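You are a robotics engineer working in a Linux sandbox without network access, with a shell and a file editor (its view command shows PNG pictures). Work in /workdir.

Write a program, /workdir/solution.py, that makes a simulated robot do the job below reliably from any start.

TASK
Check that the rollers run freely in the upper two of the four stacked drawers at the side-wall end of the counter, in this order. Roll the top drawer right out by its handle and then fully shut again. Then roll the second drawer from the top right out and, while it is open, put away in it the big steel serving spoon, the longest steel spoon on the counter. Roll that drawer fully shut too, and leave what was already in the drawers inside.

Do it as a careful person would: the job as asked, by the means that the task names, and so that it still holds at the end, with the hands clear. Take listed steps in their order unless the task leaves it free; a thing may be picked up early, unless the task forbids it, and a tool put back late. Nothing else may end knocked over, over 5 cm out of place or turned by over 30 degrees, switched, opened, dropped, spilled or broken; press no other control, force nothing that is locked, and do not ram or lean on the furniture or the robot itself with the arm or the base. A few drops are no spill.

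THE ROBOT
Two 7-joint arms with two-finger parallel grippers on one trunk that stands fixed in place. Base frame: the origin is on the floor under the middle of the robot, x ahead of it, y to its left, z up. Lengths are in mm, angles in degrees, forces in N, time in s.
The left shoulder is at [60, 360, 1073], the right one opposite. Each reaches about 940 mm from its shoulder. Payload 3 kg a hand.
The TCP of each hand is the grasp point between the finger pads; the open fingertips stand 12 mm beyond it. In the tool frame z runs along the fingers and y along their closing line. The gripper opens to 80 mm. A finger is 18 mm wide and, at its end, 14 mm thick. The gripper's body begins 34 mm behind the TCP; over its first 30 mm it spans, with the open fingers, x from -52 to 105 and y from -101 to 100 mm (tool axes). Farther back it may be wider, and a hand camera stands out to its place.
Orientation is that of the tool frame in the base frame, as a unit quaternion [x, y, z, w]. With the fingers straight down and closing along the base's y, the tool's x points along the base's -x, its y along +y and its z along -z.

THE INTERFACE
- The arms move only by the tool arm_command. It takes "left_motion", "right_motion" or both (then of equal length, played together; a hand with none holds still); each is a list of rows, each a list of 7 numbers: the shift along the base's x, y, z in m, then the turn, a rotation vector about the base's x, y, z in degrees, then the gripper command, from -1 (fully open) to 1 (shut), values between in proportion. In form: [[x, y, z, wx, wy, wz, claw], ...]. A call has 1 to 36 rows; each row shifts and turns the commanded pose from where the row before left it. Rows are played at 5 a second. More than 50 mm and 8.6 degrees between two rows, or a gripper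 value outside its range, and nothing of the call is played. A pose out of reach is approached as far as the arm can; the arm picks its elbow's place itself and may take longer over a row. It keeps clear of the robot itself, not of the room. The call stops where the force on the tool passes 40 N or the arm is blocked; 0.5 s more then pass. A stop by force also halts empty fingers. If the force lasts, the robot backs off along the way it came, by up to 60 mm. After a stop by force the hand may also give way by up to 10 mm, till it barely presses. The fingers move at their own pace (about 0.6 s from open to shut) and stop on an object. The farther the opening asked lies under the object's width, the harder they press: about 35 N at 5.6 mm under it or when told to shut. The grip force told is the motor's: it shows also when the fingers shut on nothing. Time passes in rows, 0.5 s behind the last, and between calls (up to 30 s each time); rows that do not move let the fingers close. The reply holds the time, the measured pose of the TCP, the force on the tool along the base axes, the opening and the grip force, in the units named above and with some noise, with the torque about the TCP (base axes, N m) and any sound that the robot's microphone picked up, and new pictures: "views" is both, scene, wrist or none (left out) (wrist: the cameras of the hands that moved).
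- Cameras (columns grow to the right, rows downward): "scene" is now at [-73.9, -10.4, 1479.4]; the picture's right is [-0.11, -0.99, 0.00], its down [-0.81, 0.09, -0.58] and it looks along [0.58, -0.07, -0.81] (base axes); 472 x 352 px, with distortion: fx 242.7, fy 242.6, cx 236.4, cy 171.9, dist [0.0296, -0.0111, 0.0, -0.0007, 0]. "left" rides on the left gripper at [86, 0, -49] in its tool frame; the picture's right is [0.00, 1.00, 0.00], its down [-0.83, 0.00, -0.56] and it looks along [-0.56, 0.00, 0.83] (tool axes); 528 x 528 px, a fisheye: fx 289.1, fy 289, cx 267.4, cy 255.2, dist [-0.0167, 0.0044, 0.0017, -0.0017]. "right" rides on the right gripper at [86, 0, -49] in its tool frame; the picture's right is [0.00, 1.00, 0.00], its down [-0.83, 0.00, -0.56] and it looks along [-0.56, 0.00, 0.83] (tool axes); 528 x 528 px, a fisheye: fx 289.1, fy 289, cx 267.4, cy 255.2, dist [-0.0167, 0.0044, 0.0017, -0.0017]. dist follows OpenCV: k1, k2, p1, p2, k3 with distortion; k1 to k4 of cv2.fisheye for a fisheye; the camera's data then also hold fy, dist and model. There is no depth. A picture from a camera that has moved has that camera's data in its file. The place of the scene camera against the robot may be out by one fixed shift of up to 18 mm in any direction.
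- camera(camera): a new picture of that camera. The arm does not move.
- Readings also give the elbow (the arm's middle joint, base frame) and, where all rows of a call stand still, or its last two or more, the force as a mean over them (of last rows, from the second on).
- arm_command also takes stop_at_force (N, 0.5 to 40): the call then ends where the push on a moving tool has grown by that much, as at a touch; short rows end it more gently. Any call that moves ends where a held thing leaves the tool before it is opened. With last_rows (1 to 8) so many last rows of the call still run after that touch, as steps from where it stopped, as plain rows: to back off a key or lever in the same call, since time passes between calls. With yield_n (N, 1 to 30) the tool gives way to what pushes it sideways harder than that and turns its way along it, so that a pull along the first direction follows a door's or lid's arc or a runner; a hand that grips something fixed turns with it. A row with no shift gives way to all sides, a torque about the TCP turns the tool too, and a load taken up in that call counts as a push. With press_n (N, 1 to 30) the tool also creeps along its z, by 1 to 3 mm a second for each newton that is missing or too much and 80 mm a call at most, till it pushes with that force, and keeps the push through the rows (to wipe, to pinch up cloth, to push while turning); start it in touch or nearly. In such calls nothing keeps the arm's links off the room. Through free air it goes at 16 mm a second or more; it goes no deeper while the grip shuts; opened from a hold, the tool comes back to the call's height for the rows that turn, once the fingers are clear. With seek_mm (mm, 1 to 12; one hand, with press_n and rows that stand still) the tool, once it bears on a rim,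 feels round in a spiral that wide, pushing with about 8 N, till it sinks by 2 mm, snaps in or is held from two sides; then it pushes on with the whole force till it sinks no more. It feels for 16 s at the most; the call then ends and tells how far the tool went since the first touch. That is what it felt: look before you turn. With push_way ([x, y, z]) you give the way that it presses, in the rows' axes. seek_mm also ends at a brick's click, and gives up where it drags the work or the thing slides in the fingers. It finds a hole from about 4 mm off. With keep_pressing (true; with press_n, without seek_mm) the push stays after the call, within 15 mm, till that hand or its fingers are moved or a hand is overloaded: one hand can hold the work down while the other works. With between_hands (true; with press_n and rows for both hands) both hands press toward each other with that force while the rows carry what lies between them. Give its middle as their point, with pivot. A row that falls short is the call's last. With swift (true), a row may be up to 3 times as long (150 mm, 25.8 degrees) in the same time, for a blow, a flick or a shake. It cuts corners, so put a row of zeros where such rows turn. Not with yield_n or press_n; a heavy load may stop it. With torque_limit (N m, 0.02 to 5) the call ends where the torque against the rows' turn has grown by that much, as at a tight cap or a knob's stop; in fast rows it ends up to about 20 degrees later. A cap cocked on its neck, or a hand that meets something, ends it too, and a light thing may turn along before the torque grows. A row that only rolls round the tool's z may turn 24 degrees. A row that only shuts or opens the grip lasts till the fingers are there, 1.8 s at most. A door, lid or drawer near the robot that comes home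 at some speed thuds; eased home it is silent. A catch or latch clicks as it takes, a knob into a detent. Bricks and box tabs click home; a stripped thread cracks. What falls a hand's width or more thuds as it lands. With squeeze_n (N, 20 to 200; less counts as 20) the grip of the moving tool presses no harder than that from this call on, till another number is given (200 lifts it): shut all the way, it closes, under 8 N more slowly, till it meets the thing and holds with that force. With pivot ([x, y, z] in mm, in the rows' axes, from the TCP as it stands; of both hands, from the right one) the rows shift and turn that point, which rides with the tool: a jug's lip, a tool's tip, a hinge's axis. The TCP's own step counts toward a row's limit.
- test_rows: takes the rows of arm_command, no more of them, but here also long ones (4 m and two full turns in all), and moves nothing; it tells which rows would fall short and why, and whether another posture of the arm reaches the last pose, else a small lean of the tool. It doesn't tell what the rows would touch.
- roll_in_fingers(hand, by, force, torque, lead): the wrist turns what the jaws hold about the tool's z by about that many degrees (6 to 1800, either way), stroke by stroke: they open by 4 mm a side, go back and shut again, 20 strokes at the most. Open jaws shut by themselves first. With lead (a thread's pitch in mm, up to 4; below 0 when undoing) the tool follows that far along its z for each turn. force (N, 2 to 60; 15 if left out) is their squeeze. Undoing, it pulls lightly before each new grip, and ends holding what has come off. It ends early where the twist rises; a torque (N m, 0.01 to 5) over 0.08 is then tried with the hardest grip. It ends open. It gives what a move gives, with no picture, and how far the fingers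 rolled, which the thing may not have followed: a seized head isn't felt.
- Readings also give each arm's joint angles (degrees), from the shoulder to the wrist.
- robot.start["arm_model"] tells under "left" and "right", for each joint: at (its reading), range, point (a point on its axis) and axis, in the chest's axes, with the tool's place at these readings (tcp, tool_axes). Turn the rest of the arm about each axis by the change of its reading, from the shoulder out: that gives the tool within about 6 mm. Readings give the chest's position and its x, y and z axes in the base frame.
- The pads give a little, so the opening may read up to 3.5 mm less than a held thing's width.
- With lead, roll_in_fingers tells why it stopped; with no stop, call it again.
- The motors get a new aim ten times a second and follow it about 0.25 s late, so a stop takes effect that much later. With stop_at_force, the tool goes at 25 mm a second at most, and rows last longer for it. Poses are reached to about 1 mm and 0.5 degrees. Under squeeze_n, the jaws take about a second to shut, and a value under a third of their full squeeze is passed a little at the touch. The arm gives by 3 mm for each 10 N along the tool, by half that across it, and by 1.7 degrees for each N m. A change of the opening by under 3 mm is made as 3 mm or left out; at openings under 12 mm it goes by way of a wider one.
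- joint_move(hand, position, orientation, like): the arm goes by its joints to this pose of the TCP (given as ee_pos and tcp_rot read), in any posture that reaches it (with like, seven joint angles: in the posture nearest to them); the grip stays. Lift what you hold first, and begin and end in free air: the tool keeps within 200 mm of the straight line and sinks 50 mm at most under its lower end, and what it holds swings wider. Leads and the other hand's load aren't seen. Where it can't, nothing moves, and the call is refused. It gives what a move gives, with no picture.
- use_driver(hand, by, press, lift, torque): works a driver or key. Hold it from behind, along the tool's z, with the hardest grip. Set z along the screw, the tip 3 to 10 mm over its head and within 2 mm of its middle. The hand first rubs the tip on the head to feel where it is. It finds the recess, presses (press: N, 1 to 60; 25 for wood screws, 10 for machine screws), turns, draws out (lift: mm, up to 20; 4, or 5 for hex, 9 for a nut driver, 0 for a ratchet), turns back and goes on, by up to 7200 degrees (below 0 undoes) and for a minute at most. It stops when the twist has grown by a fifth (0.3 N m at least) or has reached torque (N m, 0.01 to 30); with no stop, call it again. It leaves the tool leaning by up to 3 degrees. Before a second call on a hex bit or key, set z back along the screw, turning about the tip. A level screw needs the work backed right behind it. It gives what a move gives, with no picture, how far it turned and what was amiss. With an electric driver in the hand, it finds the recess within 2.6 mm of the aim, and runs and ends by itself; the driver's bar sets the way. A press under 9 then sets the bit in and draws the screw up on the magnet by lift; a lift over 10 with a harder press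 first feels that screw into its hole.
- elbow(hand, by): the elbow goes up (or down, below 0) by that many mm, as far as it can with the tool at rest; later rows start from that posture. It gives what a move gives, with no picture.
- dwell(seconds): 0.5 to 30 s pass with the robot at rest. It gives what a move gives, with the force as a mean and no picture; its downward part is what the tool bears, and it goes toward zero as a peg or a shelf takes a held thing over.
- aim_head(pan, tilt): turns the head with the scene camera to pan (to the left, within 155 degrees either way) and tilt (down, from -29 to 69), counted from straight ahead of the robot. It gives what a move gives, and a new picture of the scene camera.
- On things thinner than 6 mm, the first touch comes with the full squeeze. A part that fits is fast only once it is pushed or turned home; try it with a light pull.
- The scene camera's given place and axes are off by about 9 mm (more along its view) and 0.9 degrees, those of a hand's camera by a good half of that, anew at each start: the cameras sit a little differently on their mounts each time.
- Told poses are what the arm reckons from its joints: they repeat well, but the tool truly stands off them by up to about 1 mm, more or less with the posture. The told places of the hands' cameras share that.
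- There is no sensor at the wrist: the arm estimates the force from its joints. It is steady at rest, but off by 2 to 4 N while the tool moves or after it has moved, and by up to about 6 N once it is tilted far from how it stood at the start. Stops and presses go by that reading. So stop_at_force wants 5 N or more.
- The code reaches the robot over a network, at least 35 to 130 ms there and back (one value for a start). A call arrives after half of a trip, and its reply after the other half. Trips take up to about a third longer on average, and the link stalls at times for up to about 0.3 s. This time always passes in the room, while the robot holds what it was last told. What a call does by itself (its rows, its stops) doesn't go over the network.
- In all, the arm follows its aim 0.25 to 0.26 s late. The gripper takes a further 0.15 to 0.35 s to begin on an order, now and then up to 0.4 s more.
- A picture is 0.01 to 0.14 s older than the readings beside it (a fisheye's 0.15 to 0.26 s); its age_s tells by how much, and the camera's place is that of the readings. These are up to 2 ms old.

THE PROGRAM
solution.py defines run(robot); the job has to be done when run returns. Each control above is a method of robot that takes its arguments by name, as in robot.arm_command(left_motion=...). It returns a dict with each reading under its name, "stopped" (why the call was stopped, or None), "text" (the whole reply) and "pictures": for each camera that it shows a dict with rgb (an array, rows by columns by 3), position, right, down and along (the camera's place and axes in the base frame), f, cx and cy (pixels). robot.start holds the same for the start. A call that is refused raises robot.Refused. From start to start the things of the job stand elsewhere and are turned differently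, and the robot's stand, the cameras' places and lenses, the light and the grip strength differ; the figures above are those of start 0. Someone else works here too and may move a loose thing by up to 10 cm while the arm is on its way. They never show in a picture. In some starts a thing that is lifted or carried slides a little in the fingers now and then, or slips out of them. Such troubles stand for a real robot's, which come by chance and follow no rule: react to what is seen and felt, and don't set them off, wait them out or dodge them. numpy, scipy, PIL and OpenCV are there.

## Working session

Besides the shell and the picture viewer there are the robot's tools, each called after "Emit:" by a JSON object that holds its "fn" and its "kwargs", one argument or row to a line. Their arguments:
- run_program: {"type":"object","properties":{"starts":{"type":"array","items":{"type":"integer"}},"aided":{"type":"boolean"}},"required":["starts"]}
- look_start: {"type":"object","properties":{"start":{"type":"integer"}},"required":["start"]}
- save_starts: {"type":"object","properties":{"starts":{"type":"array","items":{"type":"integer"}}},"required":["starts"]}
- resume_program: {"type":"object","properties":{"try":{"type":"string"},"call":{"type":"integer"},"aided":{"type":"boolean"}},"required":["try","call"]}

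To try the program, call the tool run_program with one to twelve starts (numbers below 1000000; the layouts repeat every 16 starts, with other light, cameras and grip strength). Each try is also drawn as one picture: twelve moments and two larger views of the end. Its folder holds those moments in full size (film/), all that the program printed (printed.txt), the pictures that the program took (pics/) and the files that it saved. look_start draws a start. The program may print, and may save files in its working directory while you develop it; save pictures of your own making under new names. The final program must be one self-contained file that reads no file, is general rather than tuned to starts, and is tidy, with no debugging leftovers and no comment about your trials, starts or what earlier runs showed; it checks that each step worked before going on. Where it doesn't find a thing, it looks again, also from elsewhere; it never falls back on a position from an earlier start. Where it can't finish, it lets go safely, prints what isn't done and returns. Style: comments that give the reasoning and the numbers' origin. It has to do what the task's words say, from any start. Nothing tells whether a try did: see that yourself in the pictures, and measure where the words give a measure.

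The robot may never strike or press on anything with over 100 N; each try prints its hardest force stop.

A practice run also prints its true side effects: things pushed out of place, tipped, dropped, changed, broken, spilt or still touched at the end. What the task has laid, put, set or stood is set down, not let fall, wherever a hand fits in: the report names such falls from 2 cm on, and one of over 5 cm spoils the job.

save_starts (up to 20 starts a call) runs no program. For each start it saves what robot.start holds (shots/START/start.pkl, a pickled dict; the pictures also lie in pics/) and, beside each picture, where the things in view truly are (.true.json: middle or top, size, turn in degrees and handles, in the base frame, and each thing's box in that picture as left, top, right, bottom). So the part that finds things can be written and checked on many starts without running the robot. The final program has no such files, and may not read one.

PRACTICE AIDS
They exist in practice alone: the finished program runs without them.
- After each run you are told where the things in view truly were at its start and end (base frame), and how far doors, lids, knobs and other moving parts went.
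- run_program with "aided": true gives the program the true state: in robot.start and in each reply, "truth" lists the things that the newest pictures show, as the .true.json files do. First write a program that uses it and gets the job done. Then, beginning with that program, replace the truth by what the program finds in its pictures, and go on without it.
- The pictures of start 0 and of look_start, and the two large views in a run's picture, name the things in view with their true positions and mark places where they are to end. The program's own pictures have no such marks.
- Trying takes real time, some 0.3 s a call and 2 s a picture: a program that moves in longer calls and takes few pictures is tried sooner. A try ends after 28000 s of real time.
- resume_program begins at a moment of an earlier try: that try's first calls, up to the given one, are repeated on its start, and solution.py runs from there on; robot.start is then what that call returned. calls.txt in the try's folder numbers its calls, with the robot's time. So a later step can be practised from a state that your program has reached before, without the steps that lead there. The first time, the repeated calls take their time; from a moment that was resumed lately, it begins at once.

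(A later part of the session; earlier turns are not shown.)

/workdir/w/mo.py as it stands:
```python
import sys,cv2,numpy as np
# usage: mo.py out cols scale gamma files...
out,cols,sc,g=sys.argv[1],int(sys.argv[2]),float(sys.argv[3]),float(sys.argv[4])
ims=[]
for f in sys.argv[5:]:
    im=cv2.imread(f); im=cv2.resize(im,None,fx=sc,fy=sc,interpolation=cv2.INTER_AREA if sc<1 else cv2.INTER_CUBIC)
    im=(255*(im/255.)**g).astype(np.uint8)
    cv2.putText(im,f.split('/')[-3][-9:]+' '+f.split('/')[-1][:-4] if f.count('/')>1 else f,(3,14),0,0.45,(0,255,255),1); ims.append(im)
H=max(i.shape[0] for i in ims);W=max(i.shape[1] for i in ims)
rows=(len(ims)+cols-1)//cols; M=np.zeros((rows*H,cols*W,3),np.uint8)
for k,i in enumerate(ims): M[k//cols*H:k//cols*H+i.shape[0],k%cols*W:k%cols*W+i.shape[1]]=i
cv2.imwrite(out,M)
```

Emit:
{"fn": "run_program", "kwargs": {
  "starts": [200,201,202,203,204,205,206,207]
}}

```text
start 200: the program ran to its end; ended at 219 s after 81 calls; force stops 0; side effects: none; picture: runs/039_start200/film.png
truly, at the start (base frame, mm): top drawer middle [983.0, -222.0, 779.0], slid to 0.0 (shut 0.0, open 475.0); second drawer middle [983.0, -222.0, 635.0], slid to 0.0 (shut 0.0, open 475.0); serving spoon middle [843.0, -223.0, 916.0], turned 107.0 degrees
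truly, at the end (base frame, mm): top drawer middle [983.0, -222.0, 779.0], slid to -0.0 (shut 0.0, open 475.0); second drawer middle [983.0, -222.0, 635.0], slid to 0.0 (shut 0.0, open 475.0); carrot dish middle [1056.0, -381.0, 937.0], turned -135.0 degrees; third drawer middle [983.0, -222.0, 491.0], slid to 0.0 (shut 0.0, open 475.0); small wooden spoon middle [1083.0, -260.0, 909.0], turned -22.0 degrees
truly, parts that move: top drawer slides from 0 (shut) to 475 (open) mm: 0 at the start, 0 to 474.8 on the way, -0 at the end; second drawer slides from 0 (shut) to 475 (open) mm: 0 at the start, 0 to 475 on the way, 0 at the end; third drawer slides from 0 (shut) to 475 (open) mm: 0 at the start, 0 to 0 on the way, 0 at the end
Both drawers ran and are shut, with the spoon in the second.

start 201: the program ran to its end; ended at 193 s after 77 calls; force stops 0; side effects: none; picture: runs/039_start201/film.png
truly, at the start (base frame, mm): top drawer middle [770.0, -292.0, 779.0], slid to 0.0 (shut 0.0, open 475.0); second drawer middle [770.0, -292.0, 635.0], slid to 0.0 (shut 0.0, open 475.0); serving spoon middle [599.0, -278.0, 916.0], turned -14.0 degrees; carrot dish middle [844.0, -452.0, 937.0], turned -135.0 degrees; small wooden spoon middle [871.0, -331.0, 909.0], turned -22.0 degrees
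truly, at the end (base frame, mm): top drawer middle [770.0, -292.0, 779.0], slid to -0.0 (shut 0.0, open 475.0); second drawer middle [770.0, -292.0, 635.0], slid to 0.0 (shut 0.0, open 475.0); carrot dish middle [844.0, -452.0, 937.0], turned -135.0 degrees; third drawer middle [770.0, -292.0, 491.0], slid to 0.0 (shut 0.0, open 475.0); small wooden spoon middle [871.0, -331.0, 909.0], turned -22.0 degrees
truly, parts that move: top drawer slides from 0 (shut) to 475 (open) mm: 0 at the start, 0 to 348.3 on the way, -0 at the end; second drawer slides from 0 (shut) to 475 (open) mm: 0 at the start, 0 to 348.4 on the way, 0 at the end; third drawer slides from 0 (shut) to 475 (open) mm: 0 at the start, 0 to 0 on the way, 0 at the end
Drawer 1 meets the robot's own deck at about 348 of 475 mm.
Drawer 2 meets the robot's own deck at about 348 of 475 mm.
Both drawers ran and are shut, with the spoon in the second.

start 202: the program ran to its end; ended at 218 s after 81 calls; force stops 0; side effects: none; picture: runs/039_start202/film.png
truly, at the start (base frame, mm): top drawer middle [983.0, -222.0, 779.0], slid to 0.0 (shut 0.0, open 475.0); second drawer middle [983.0, -222.0, 635.0], slid to 0.0 (shut 0.0, open 475.0); serving spoon middle [832.0, -320.0, 916.0], turned -149.0 degrees
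truly, at the end (base frame, mm): top drawer middle [983.0, -222.0, 779.0], slid to 0.0 (shut 0.0, open 475.0); second drawer middle [982.0, -222.0, 635.0], slid to 0.2 (shut 0.0, open 475.0); carrot dish middle [1056.0, -381.0, 937.0], turned -135.0 degrees; third drawer middle [983.0, -222.0, 491.0], slid to 0.0 (shut 0.0, open 475.0); small wooden spoon middle [1083.0, -260.0, 909.0], turned -22.0 degrees
truly, parts that move: top drawer slides from 0 (shut) to 475 (open) mm: 0 at the start, 0 to 475 on the way, 0 at the end; second drawer slides from 0 (shut) to 475 (open) mm: 0 at the start, 0 to 475 on the way, 0.2 at the end; third drawer slides from 0 (shut) to 475 (open) mm: 0 at the start, 0 to 0 on the way, 0 at the end; kitchen scale tare button slides from 0 (shut) to 2 (open) mm: -0 at the start, -0 to -0 on the way, -0 at the end; store cupboard drawer slides from 0 (shut) to 475 (open) mm: -0 at the start, -0 to -0 on the way, -0 at the end
Both drawers ran and are shut, with the spoon in the second.

start 203: the program ran to its end; ended at 228 s after 81 calls; force stops 0; side effects: none; picture: runs/039_start203/film.png
truly, at the start (base frame, mm): top drawer middle [983.0, -222.0, 779.0], slid to 0.0 (shut 0.0, open 475.0); second drawer middle [983.0, -222.0, 635.0], slid to 0.0 (shut 0.0, open 475.0); serving spoon middle [874.0, -246.0, 916.0], turned -148.0 degrees; dial middle [453.0, -877.0, 953.0], turned to 0.0 degrees (shut 0.0, open 355.0); kitchen scale tare button middle [628.0, -683.0, 924.0], slid to -0.0 (shut 0.0, open 2.0); kitchen timer middle [453.0, -877.0, 922.0], turned -145.0 degrees; teaspoon middle [608.0, -778.0, 912.0], turned -49.0 degrees; store cupboard drawer middle [552.0, -653.0, 779.0], slid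 to -0.0 (shut 0.0, open 475.0); wooden spoon middle [591.0, -859.0, 913.0], turned -42.0 degrees; kitchen scale middle [728.0, -700.0, 914.0], turned -132.0 degrees; salt dish middle [548.0, -958.0, 928.0], turned -135.0 degrees
truly, at the end (base frame, mm): top drawer middle [983.0, -222.0, 779.0], slid to 0.0 (shut 0.0, open 475.0); second drawer middle [983.0, -222.0, 635.0], slid to 0.0 (shut 0.0, open 475.0); carrot dish middle [1056.0, -381.0, 937.0], turned -135.0 degrees; third drawer middle [983.0, -222.0, 491.0], slid to 0.0 (shut 0.0, open 475.0); small wooden spoon middle [1083.0, -260.0, 909.0], turned -22.0 degrees
truly, parts that move: top drawer slides from 0 (shut) to 475 (open) mm: 0 at the start, 0 to 474.9 on the way, 0 at the end; second drawer slides from 0 (shut) to 475 (open) mm: 0 at the start, 0 to 475 on the way, 0 at the end; dial turns from 0 (shut) to 355 (open) degrees: 0 at the start, 0 to 0 on the way, 0 at the end; kitchen scale tare button slides from 0 (shut) to 2 (open) mm: -0 at the start, -0 to -0 on the way, -0 at the end; store cupboard drawer slides from 0 (shut) to 475 (open) mm: -0 at the start, -0 to -0 on the way, -0 at the end; third drawer slides from 0 (shut) to 475 (open) mm: 0 at the start, 0 to 0 on the way, 0 at the end
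Both drawers ran and are shut, with the spoon in the second.

start 204: the program ran to its end; ended at 242 s after 93 calls; force stops 0; side effects: none; picture: runs/039_start204/film.png
truly, at the start (base frame, mm): top drawer middle [841.0, -292.0, 779.0], slid to 0.0 (shut 0.0, open 475.0); second drawer middle [841.0, -292.0, 635.0], slid to 0.0 (shut 0.0, open 475.0); serving spoon middle [660.0, -253.0, 916.0], turned 43.0 degrees; carrot dish middle [914.0, -452.0, 937.0], turned -135.0 degrees; small wooden spoon middle [941.0, -330.0, 909.0], turned -22.0 degrees
truly, at the end (base frame, mm): top drawer middle [841.0, -292.0, 779.0], slid to 0.0 (shut 0.0, open 475.0); second drawer middle [841.0, -292.0, 635.0], slid to 0.0 (shut 0.0, open 475.0); carrot dish middle [914.0, -452.0, 937.0], turned -135.0 degrees; third drawer middle [841.0, -292.0, 491.0], slid to 0.0 (shut 0.0, open 475.0); small wooden spoon middle [941.0, -330.0, 909.0], turned -22.0 degrees
truly, parts that move: top drawer slides from 0 (shut) to 475 (open) mm: 0 at the start, 0 to 448.2 on the way, 0 at the end; second drawer slides from 0 (shut) to 475 (open) mm: 0 at the start, 0 to 448.3 on the way, 0 at the end; third drawer slides from 0 (shut) to 475 (open) mm: 0 at the start, 0 to 0 on the way, 0 at the end
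Drawer 1 meets the robot's own deck at about 448 of 475 mm.
Drawer 2 meets the robot's own deck at about 448 of 475 mm.
Both drawers ran and are shut, with the spoon in the second.

start 205: the program ran to its end; ended at 214 s after 80 calls; force stops 0; side effects: none; picture: runs/039_start205/film.png
truly, at the start (base frame, mm): top drawer middle [841.0, -292.0, 779.0], slid to 0.0 (shut 0.0, open 475.0); second drawer middle [841.0, -292.0, 635.0], slid to 0.0 (shut 0.0, open 475.0); serving spoon middle [713.0, -337.0, 916.0], turned -155.0 degrees
truly, at the end (base frame, mm): top drawer middle [841.0, -292.0, 779.0], slid to 0.0 (shut 0.0, open 475.0); second drawer middle [841.0, -292.0, 635.0], slid to -0.0 (shut 0.0, open 475.0); carrot dish middle [914.0, -452.0, 937.0], turned -135.0 degrees; third drawer middle [841.0, -292.0, 491.0], slid to 0.0 (shut 0.0, open 475.0); small wooden spoon middle [941.0, -331.0, 909.0], turned -22.0 degrees
truly, parts that move: top drawer slides from 0 (shut) to 475 (open) mm: 0 at the start, 0 to 448.2 on the way, 0 at the end; second drawer slides from 0 (shut) to 475 (open) mm: 0 at the start, 0 to 448.3 on the way, -0 at the end; third drawer slides from 0 (shut) to 475 (open) mm: 0 at the start, 0 to 0 on the way, 0 at the end
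Drawer 1 meets the robot's own deck at about 449 of 475 mm.
Drawer 2 meets the robot's own deck at about 448 of 475 mm.
Both drawers ran and are shut, with the spoon in the second.

start 206: the program ran to its end; ended at 224 s after 81 calls; force stops 0; side effects: none; picture: runs/039_start206/film.png
truly, at the start (base frame, mm): top drawer middle [983.0, -222.0, 779.0], slid to 0.0 (shut 0.0, open 475.0); second drawer middle [983.0, -222.0, 635.0], slid to 0.0 (shut 0.0, open 475.0); serving spoon middle [759.0, -254.0, 916.0], turned -88.0 degrees
truly, at the end (base frame, mm): top drawer middle [983.0, -222.0, 779.0], slid to 0.0 (shut 0.0, open 475.0); second drawer middle [982.0, -221.0, 635.0], slid to 0.8 (shut 0.0, open 475.0); third drawer middle [983.0, -222.0, 491.0], slid to 0.0 (shut 0.0, open 475.0); carrot dish middle [1056.0, -381.0, 937.0], turned -135.0 degrees; small wooden spoon middle [1083.0, -260.0, 909.0], turned -22.0 degrees
truly, parts that move: top drawer slides from 0 (shut) to 475 (open) mm: 0 at the start, 0 to 475 on the way, 0 at the end; second drawer slides from 0 (shut) to 475 (open) mm: 0 at the start, 0 to 475 on the way, 0.8 at the end; third drawer slides from 0 (shut) to 475 (open) mm: 0 at the start, 0 to 0 on the way, 0 at the end
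Both drawers ran and are shut, with the spoon in the second.

start 207: the program ran to its end; ended at 214 s after 80 calls; force stops 0; side effects: none; picture: runs/039_start207/film.png
truly, at the start (base frame, mm): top drawer middle [841.0, -222.0, 779.0], slid to 0.0 (shut 0.0, open 475.0); second drawer middle [841.0, -222.0, 635.0], slid to 0.0 (shut 0.0, open 475.0); serving spoon middle [656.0, -305.0, 916.0], turned 29.0 degrees; carrot dish middle [914.0, -381.0, 937.0], turned -135.0 degrees
truly, at the end (base frame, mm): top drawer middle [841.0, -222.0, 779.0], slid to -0.0 (shut 0.0, open 475.0); second drawer middle [841.0, -222.0, 635.0], slid to 0.0 (shut 0.0, open 475.0); carrot dish middle [914.0, -381.0, 937.0], turned -135.0 degrees; third drawer middle [841.0, -222.0, 491.0], slid to 0.0 (shut 0.0, open 475.0); small wooden spoon middle [941.0, -260.0, 909.0], turned -22.0 degrees
truly, parts that move: top drawer slides from 0 (shut) to 475 (open) mm: 0 at the start, 0 to 448 on the way, -0 at the end; second drawer slides from 0 (shut) to 475 (open) mm: 0 at the start, 0 to 448.2 on the way, 0 at the end; third drawer slides from 0 (shut) to 475 (open) mm: 0 at the start, 0 to 0 on the way, 0 at the end
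Drawer 1 meets the robot's own deck at about 448 of 475 mm.
Drawer 2 meets the robot's own deck at about 448 of 475 mm.
Both drawers ran and are shut, with the spoon in the second.
```

Emit:
{"fn": "run_program", "kwargs": {
  "starts": [208,209,210,211,212,213,214,215]
}}

```text
start 208: the program ran to its end; ended at 261 s after 98 calls; force stops 0; side effects: none; picture: runs/040_start208/film.png
truly, at the start (base frame, mm): top drawer middle [841.0, -222.0, 779.0], slid to 0.0 (shut 0.0, open 475.0); second drawer middle [841.0, -222.0, 635.0], slid to 0.0 (shut 0.0, open 475.0); serving spoon middle [688.0, -242.0, 916.0], turned 62.0 degrees; carrot dish middle [914.0, -381.0, 937.0], turned -135.0 degrees; small wooden spoon middle [941.0, -260.0, 909.0], turned -22.0 degrees
truly, at the end (base frame, mm): top drawer middle [841.0, -222.0, 779.0], slid to 0.0 (shut 0.0, open 475.0); second drawer middle [841.0, -222.0, 635.0], slid to 0.0 (shut 0.0, open 475.0); carrot dish middle [914.0, -381.0, 937.0], turned -135.0 degrees; third drawer middle [841.0, -222.0, 491.0], slid to 0.0 (shut 0.0, open 475.0); small wooden spoon middle [941.0, -260.0, 909.0], turned -22.0 degrees
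truly, parts that move: top drawer slides from 0 (shut) to 475 (open) mm: 0 at the start, 0 to 448.1 on the way, 0 at the end; second drawer slides from 0 (shut) to 475 (open) mm: 0 at the start, 0 to 448.3 on the way, 0 at the end; third drawer slides from 0 (shut) to 475 (open) mm: 0 at the start, 0 to 0 on the way, 0 at the end
Drawer 1 meets the robot's own deck at about 448 of 475 mm.
Drawer 2 meets the robot's own deck at about 448 of 475 mm.
Both drawers ran and are shut, with the spoon in the second.

start 209: the program ran to its end; ended at 220 s after 80 calls; force stops 0; side effects: none; picture: runs/040_start209/film.png
truly, at the start (base frame, mm): top drawer middle [983.0, -151.0, 779.0], slid to 0.0 (shut 0.0, open 475.0); second drawer middle [983.0, -151.0, 635.0], slid to 0.0 (shut 0.0, open 475.0); serving spoon middle [736.0, -107.0, 916.0], turned 50.0 degrees
truly, at the end (base frame, mm): top drawer middle [983.0, -151.0, 779.0], slid to -0.0 (shut 0.0, open 475.0); second drawer middle [983.0, -151.0, 635.0], slid to -0.0 (shut 0.0, open 475.0); third drawer middle [983.0, -151.0, 491.0], slid to 0.0 (shut 0.0, open 475.0); carrot dish middle [1056.0, -310.0, 937.0], turned -135.0 degrees; kitchen scale tare button middle [628.0, -613.0, 924.0], slid to -0.0 (shut 0.0, open 2.0); small wooden spoon middle [1083.0, -189.0, 909.0], turned -22.0 degrees; kitchen scale middle [728.0, -629.0, 914.0], turned -132.0 degrees
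truly, parts that move: top drawer slides from 0 (shut) to 475 (open) mm: 0 at the start, 0 to 475 on the way, -0 at the end; second drawer slides from 0 (shut) to 475 (open) mm: 0 at the start, 0 to 475 on the way, -0 at the end; kitchen scale tare button slides from 0 (shut) to 2 (open) mm: -0 at the start, -0 to -0 on the way, -0 at the end; third drawer slides from 0 (shut) to 475 (open) mm: 0 at the start, 0 to 0 on the way, 0 at the end
Both drawers ran and are shut, with the spoon in the second.

start 210: the program ran to its end; ended at 215 s after 81 calls; force stops 0; side effects: none; picture: runs/040_start210/film.png
truly, at the start (base frame, mm): top drawer middle [841.0, -292.0, 779.0], slid to 0.0 (shut 0.0, open 475.0); second drawer middle [841.0, -292.0, 635.0], slid to 0.0 (shut 0.0, open 475.0); serving spoon middle [782.0, -293.0, 916.0], turned -122.0 degrees
truly, at the end (base frame, mm): top drawer middle [841.0, -292.0, 779.0], slid to 0.0 (shut 0.0, open 475.0); second drawer middle [841.0, -292.0, 635.0], slid to 0.1 (shut 0.0, open 475.0); carrot dish middle [914.0, -452.0, 937.0], turned -135.0 degrees; third drawer middle [841.0, -292.0, 491.0], slid to 0.0 (shut 0.0, open 475.0); small wooden spoon middle [941.0, -331.0, 909.0], turned -22.0 degrees
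truly, parts that move: top drawer slides from 0 (shut) to 475 (open) mm: 0 at the start, 0 to 448.1 on the way, 0 at the end; second drawer slides from 0 (shut) to 475 (open) mm: 0 at the start, 0 to 448.3 on the way, 0.1 at the end; third drawer slides from 0 (shut) to 475 (open) mm: 0 at the start, 0 to 0 on the way, 0 at the end
Drawer 1 meets the robot's own deck at about 452 of 475 mm.
Drawer 2 meets the robot's own deck at about 449 of 475 mm.
Both drawers ran and are shut, with the spoon in the second.

start 211: the program ran to its end; ended at 247 s after 97 calls; force stops 1, the hardest at 40 N; side effects: none; picture: runs/040_start211/film.png
truly, at the start (base frame, mm): top drawer middle [983.0, -151.0, 779.0], slid to 0.0 (shut 0.0, open 475.0); second drawer middle [983.0, -151.0, 635.0], slid to 0.0 (shut 0.0, open 475.0); serving spoon middle [788.0, -202.0, 916.0], turned 169.0 degrees
truly, at the end (base frame, mm): top drawer middle [983.0, -151.0, 779.0], slid to -0.0 (shut 0.0, open 475.0); second drawer middle [983.0, -151.0, 635.0], slid to 0.0 (shut 0.0, open 475.0); third drawer middle [983.0, -151.0, 491.0], slid to 0.0 (shut 0.0, open 475.0); carrot dish middle [1056.0, -310.0, 937.0], turned -135.0 degrees; kitchen scale tare button middle [628.0, -613.0, 924.0], slid to -0.0 (shut 0.0, open 2.0); small wooden spoon middle [1083.0, -189.0, 909.0], turned -22.0 degrees; kitchen scale middle [728.0, -629.0, 914.0], turned -132.0 degrees
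truly, parts that move: top drawer slides from 0 (shut) to 475 (open) mm: 0 at the start, 0 to 474.9 on the way, -0 at the end; second drawer slides from 0 (shut) to 475 (open) mm: 0 at the start, 0 to 475 on the way, 0 at the end; third drawer slides from 0 (shut) to 475 (open) mm: 0 at the start, 0 to 0 on the way, 0 at the end; kitchen scale tare button slides from 0 (shut) to 2 (open) mm: -0 at the start, -0 to -0 on the way, -0 at the end
Both drawers ran and are shut, with the spoon in the second.

start 212: the program ran to its end; ended at 223 s after 80 calls; force stops 0; side effects: none; picture: runs/040_start212/film.png
truly, at the start (base frame, mm): top drawer middle [912.0, -222.0, 779.0], slid to 0.0 (shut 0.0, open 475.0); second drawer middle [912.0, -222.0, 635.0], slid to 0.0 (shut 0.0, open 475.0); serving spoon middle [734.0, -257.0, 916.0], turned 11.0 degrees
truly, at the end (base frame, mm): top drawer middle [912.0, -222.0, 779.0], slid to -0.0 (shut 0.0, open 475.0); second drawer middle [912.0, -222.0, 635.0], slid to -0.0 (shut 0.0, open 475.0); carrot dish middle [985.0, -381.0, 937.0], turned -135.0 degrees; third drawer middle [912.0, -222.0, 491.0], slid to 0.0 (shut 0.0, open 475.0); small wooden spoon middle [1012.0, -260.0, 909.0], turned -22.0 degrees
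truly, parts that move: top drawer slides from 0 (shut) to 475 (open) mm: 0 at the start, 0 to 474.8 on the way, -0 at the end; second drawer slides from 0 (shut) to 475 (open) mm: 0 at the start, 0 to 475 on the way, -0 at the end; third drawer slides from 0 (shut) to 475 (open) mm: 0 at the start, 0 to 0 on the way, 0 at the end
Both drawers ran and are shut, with the spoon in the second.

start 213: the program ran to its end; ended at 255 s after 95 calls; force stops 0; side effects: none; picture: runs/040_start213/film.png
truly, at the start (base frame, mm): top drawer middle [912.0, -292.0, 779.0], slid to 0.0 (shut 0.0, open 475.0); second drawer middle [912.0, -292.0, 635.0], slid to 0.0 (shut 0.0, open 475.0); serving spoon middle [737.0, -317.0, 916.0], turned 119.0 degrees
truly, at the end (base frame, mm): top drawer middle [912.0, -292.0, 779.0], slid to 0.0 (shut 0.0, open 475.0); second drawer middle [912.0, -292.0, 635.0], slid to 0.0 (shut 0.0, open 475.0); carrot dish middle [985.0, -452.0, 937.0], turned -135.0 degrees; third drawer middle [912.0, -292.0, 491.0], slid to 0.0 (shut 0.0, open 475.0); small wooden spoon middle [1012.0, -330.0, 909.0], turned -22.0 degrees
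truly, parts that move: top drawer slides from 0 (shut) to 475 (open) mm: 0 at the start, 0 to 474.9 on the way, 0 at the end; second drawer slides from 0 (shut) to 475 (open) mm: 0 at the start, 0 to 475 on the way, 0 at the end; third drawer slides from 0 (shut) to 475 (open) mm: 0 at the start, 0 to 0 on the way, 0 at the end; kitchen scale tare button slides from 0 (shut) to 2 (open) mm: -0 at the start, -0 to -0 on the way, -0 at the end
Both drawers ran and are shut, with the spoon in the second.

start 214: the program ran to its end; ended at 221 s after 81 calls; force stops 0; side effects: none; picture: runs/040_start214/film.png
truly, at the start (base frame, mm): top drawer middle [947.0, -186.0, 779.0], slid to 0.0 (shut 0.0, open 475.0); second drawer middle [947.0, -186.0, 635.0], slid to 0.0 (shut 0.0, open 475.0); serving spoon middle [764.0, -248.0, 916.0], turned 40.0 degrees
truly, at the end (base frame, mm): top drawer middle [947.0, -186.0, 779.0], slid to 0.0 (shut 0.0, open 475.0); second drawer middle [947.0, -186.0, 635.0], slid to 0.0 (shut 0.0, open 475.0); third drawer middle [947.0, -186.0, 491.0], slid to 0.0 (shut 0.0, open 475.0); carrot dish middle [1020.0, -346.0, 937.0], turned -135.0 degrees; small wooden spoon middle [1047.0, -224.0, 909.0], turned -22.0 degrees
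truly, parts that move: top drawer slides from 0 (shut) to 475 (open) mm: 0 at the start, 0 to 474.9 on the way, 0 at the end; second drawer slides from 0 (shut) to 475 (open) mm: 0 at the start, 0 to 475 on the way, 0 at the end; third drawer slides from 0 (shut) to 475 (open) mm: 0 at the start, 0 to 0 on the way, 0 at the end
Both drawers ran and are shut, with the spoon in the second.

start 215: the program ran to its end; ended at 241 s after 88 calls; force stops 0; side effects: none; picture: runs/040_start215/film.png
truly, at the start (base frame, mm): top drawer middle [588.0, -802.0, 779.0], slid to 0.0 (shut 0.0, open 475.0); second drawer middle [588.0, -802.0, 635.0], slid to 0.0 (shut 0.0, open 475.0); serving spoon middle [411.0, -648.0, 916.0], turned -26.0 degrees
truly, at the end (base frame, mm): top drawer middle [588.0, -802.0, 779.0], slid to 0.0 (shut 0.0, open 475.0); second drawer middle [588.0, -802.0, 635.0], slid to -0.0 (shut 0.0, open 475.0); serving spoon middle [612.0, -793.0, 627.0], turned 90.0 degrees; third drawer middle [588.0, -802.0, 491.0], slid to 0.0 (shut 0.0, open 475.0)
truly, parts that move: top drawer slides from 0 (shut) to 475 (open) mm: 0 at the start, 0 to 474.9 on the way, 0 at the end; second drawer slides from 0 (shut) to 475 (open) mm: 0 at the start, 0 to 475 on the way, -0 at the end; third drawer slides from 0 (shut) to 475 (open) mm: 0 at the start, 0 to 0 on the way, 0 at the end
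Both drawers ran and are shut, with the spoon in the second.
```

```bash
cd /workdir; F=""; for d in runs/039_start* runs/040_start*; do if [ $d = runs/040_start215 ]; then F="$F $(ls $d/pics/*right.png | tail -1)"; else F="$F $(ls $d/pics/*right.png | tail -1)"; fi; done; python3 w/mo.py w/m.png 6 0.5 0.75 $F; for s in 039_start204 040_start208 040_start211 040_start213; do echo $s $(ls runs/$s/pics/*.png | xargs -n1 basename | tail -n +4 | tr '\n' ' '); done; G=""; for s in 039_start204 040_start208 040_start211 040_start213; do G="$G $(ls runs/$s/pics/*right.png | tail -5 | head -4)"; done; python3 w/mo.py w/m2.png 4 0.5 0.8 $G
```

```text
039_start204 005_right.png 010_right.png 020_left.png 047_left.png 062_right.png 067_right.png 071_right.png 076_right.png 087_right.png 092_right.png 108_right.png
040_start208 005_right.png 010_right.png 021_left.png 050_left.png 065_right.png 070_right.png 074_right.png 080_right.png 093_right.png 098_right.png 114_right.png
040_start211 005_right.png 010_right.png 020_left.png 047_left.png 064_right.png 069_right.png 073_right.png 078_right.png 092_right.png 097_right.png 112_right.png
040_start213 005_right.png 010_right.png 020_left.png 048_left.png 063_right.png 068_right.png 072_right.png 077_right.png 090_right.png 095_right.png 110_right.png
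```

View /workdir/w/m.png

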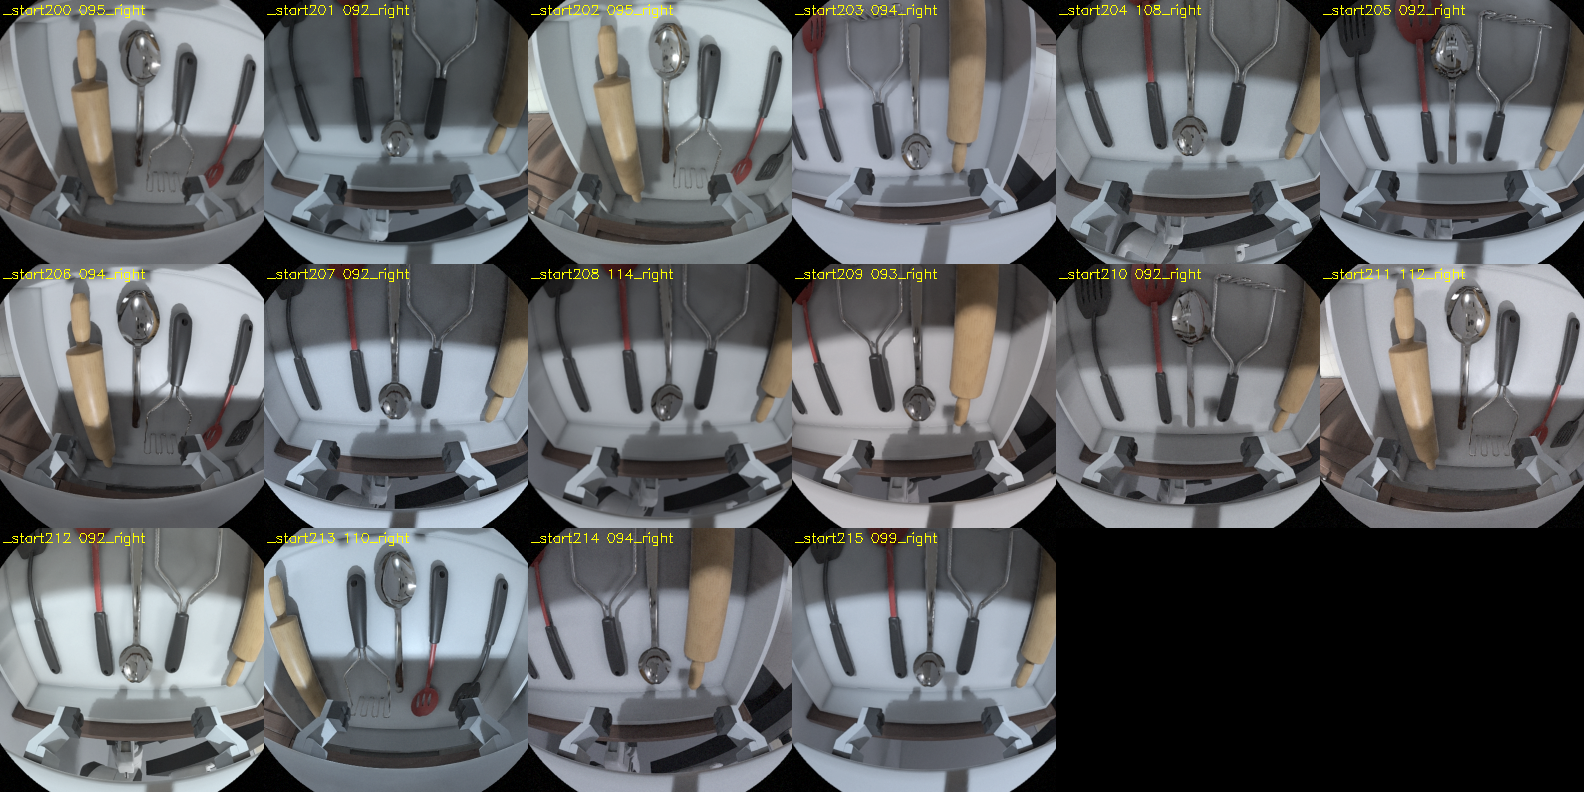

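View /workdir/w/m2.png

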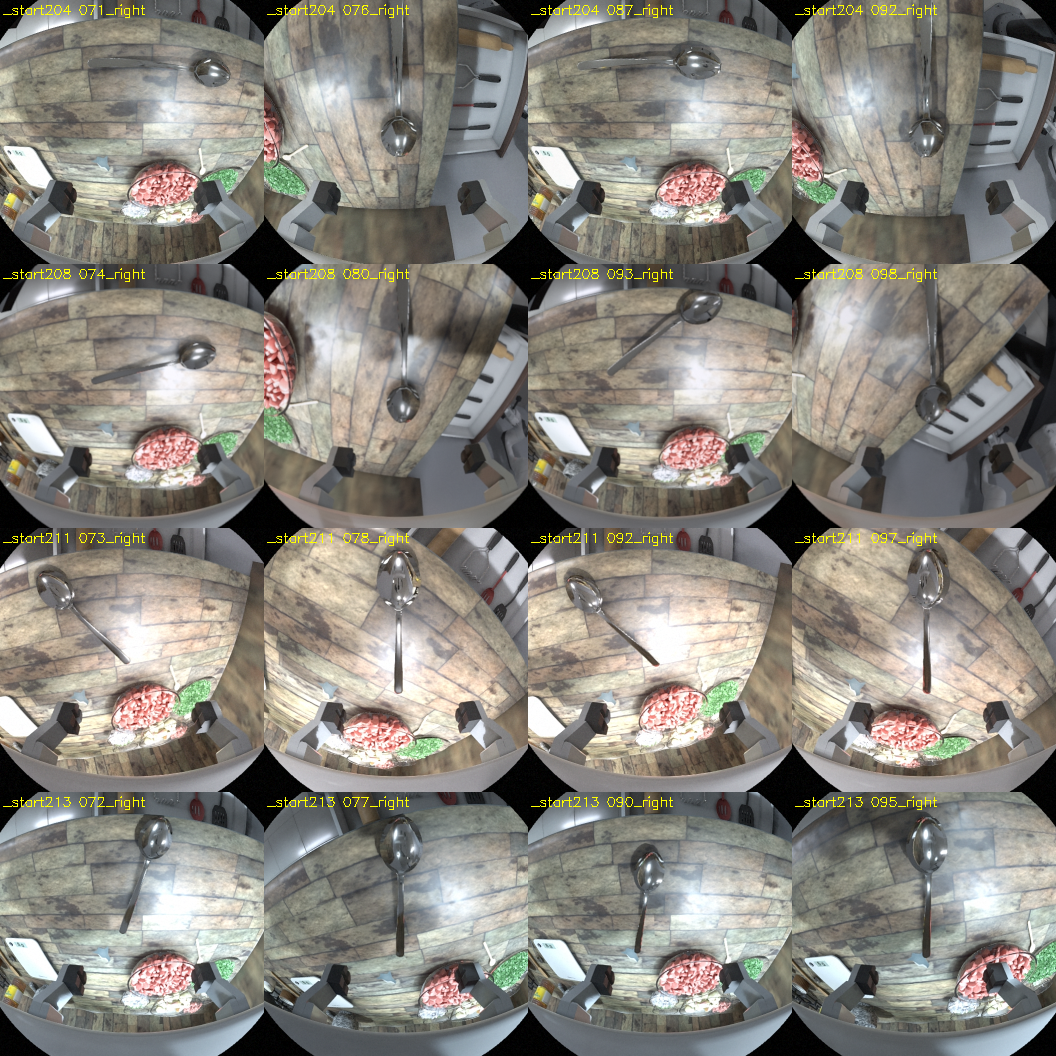

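```bash
cd /workdir; cmp solution.py w/final_v1.py && cmp solution.py runs/040_start215/solution.py && echo same; ls runs/039_start201/film | tr '\n' ' '; python3 w/mo.py w/m.png 2 1.2 0.6 $(ls runs/039_start201/film/*.png | sed -n '4p;8p')
```

```text
same
00_0s.png 01_11s.png 02_33s.png 03_46s.png 04_60s.png 05_80s.png 06_91s.png 07_111s.png 08_129s.png 09_147s.png 10_179s.png 11_193s.png 
```

View /workdir/w/m.png

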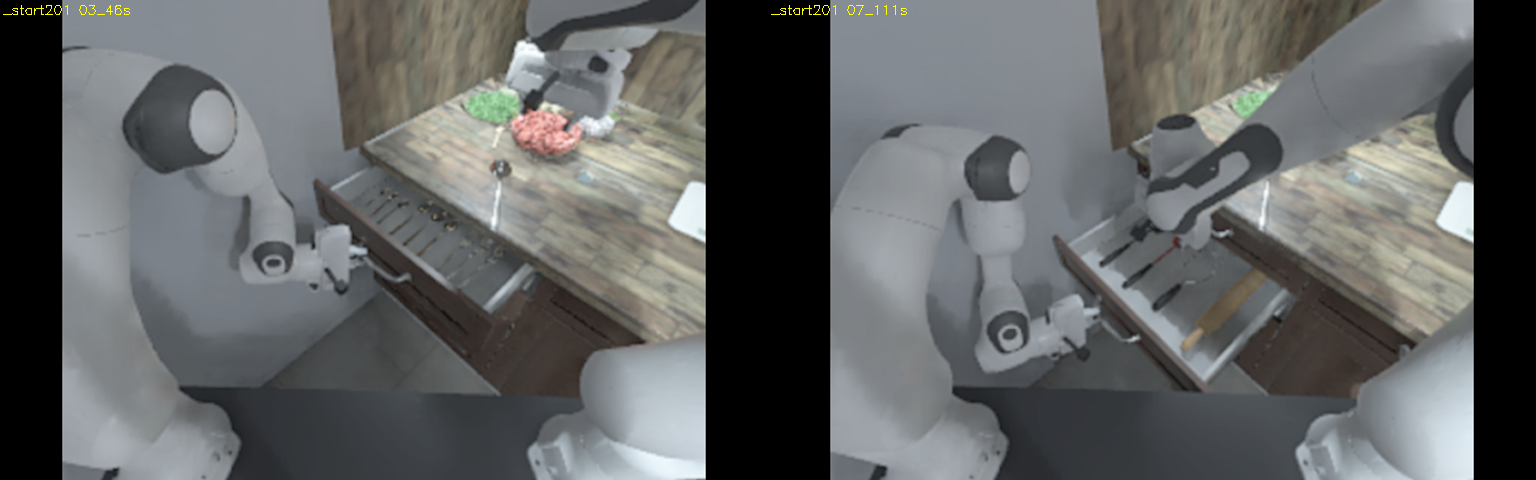

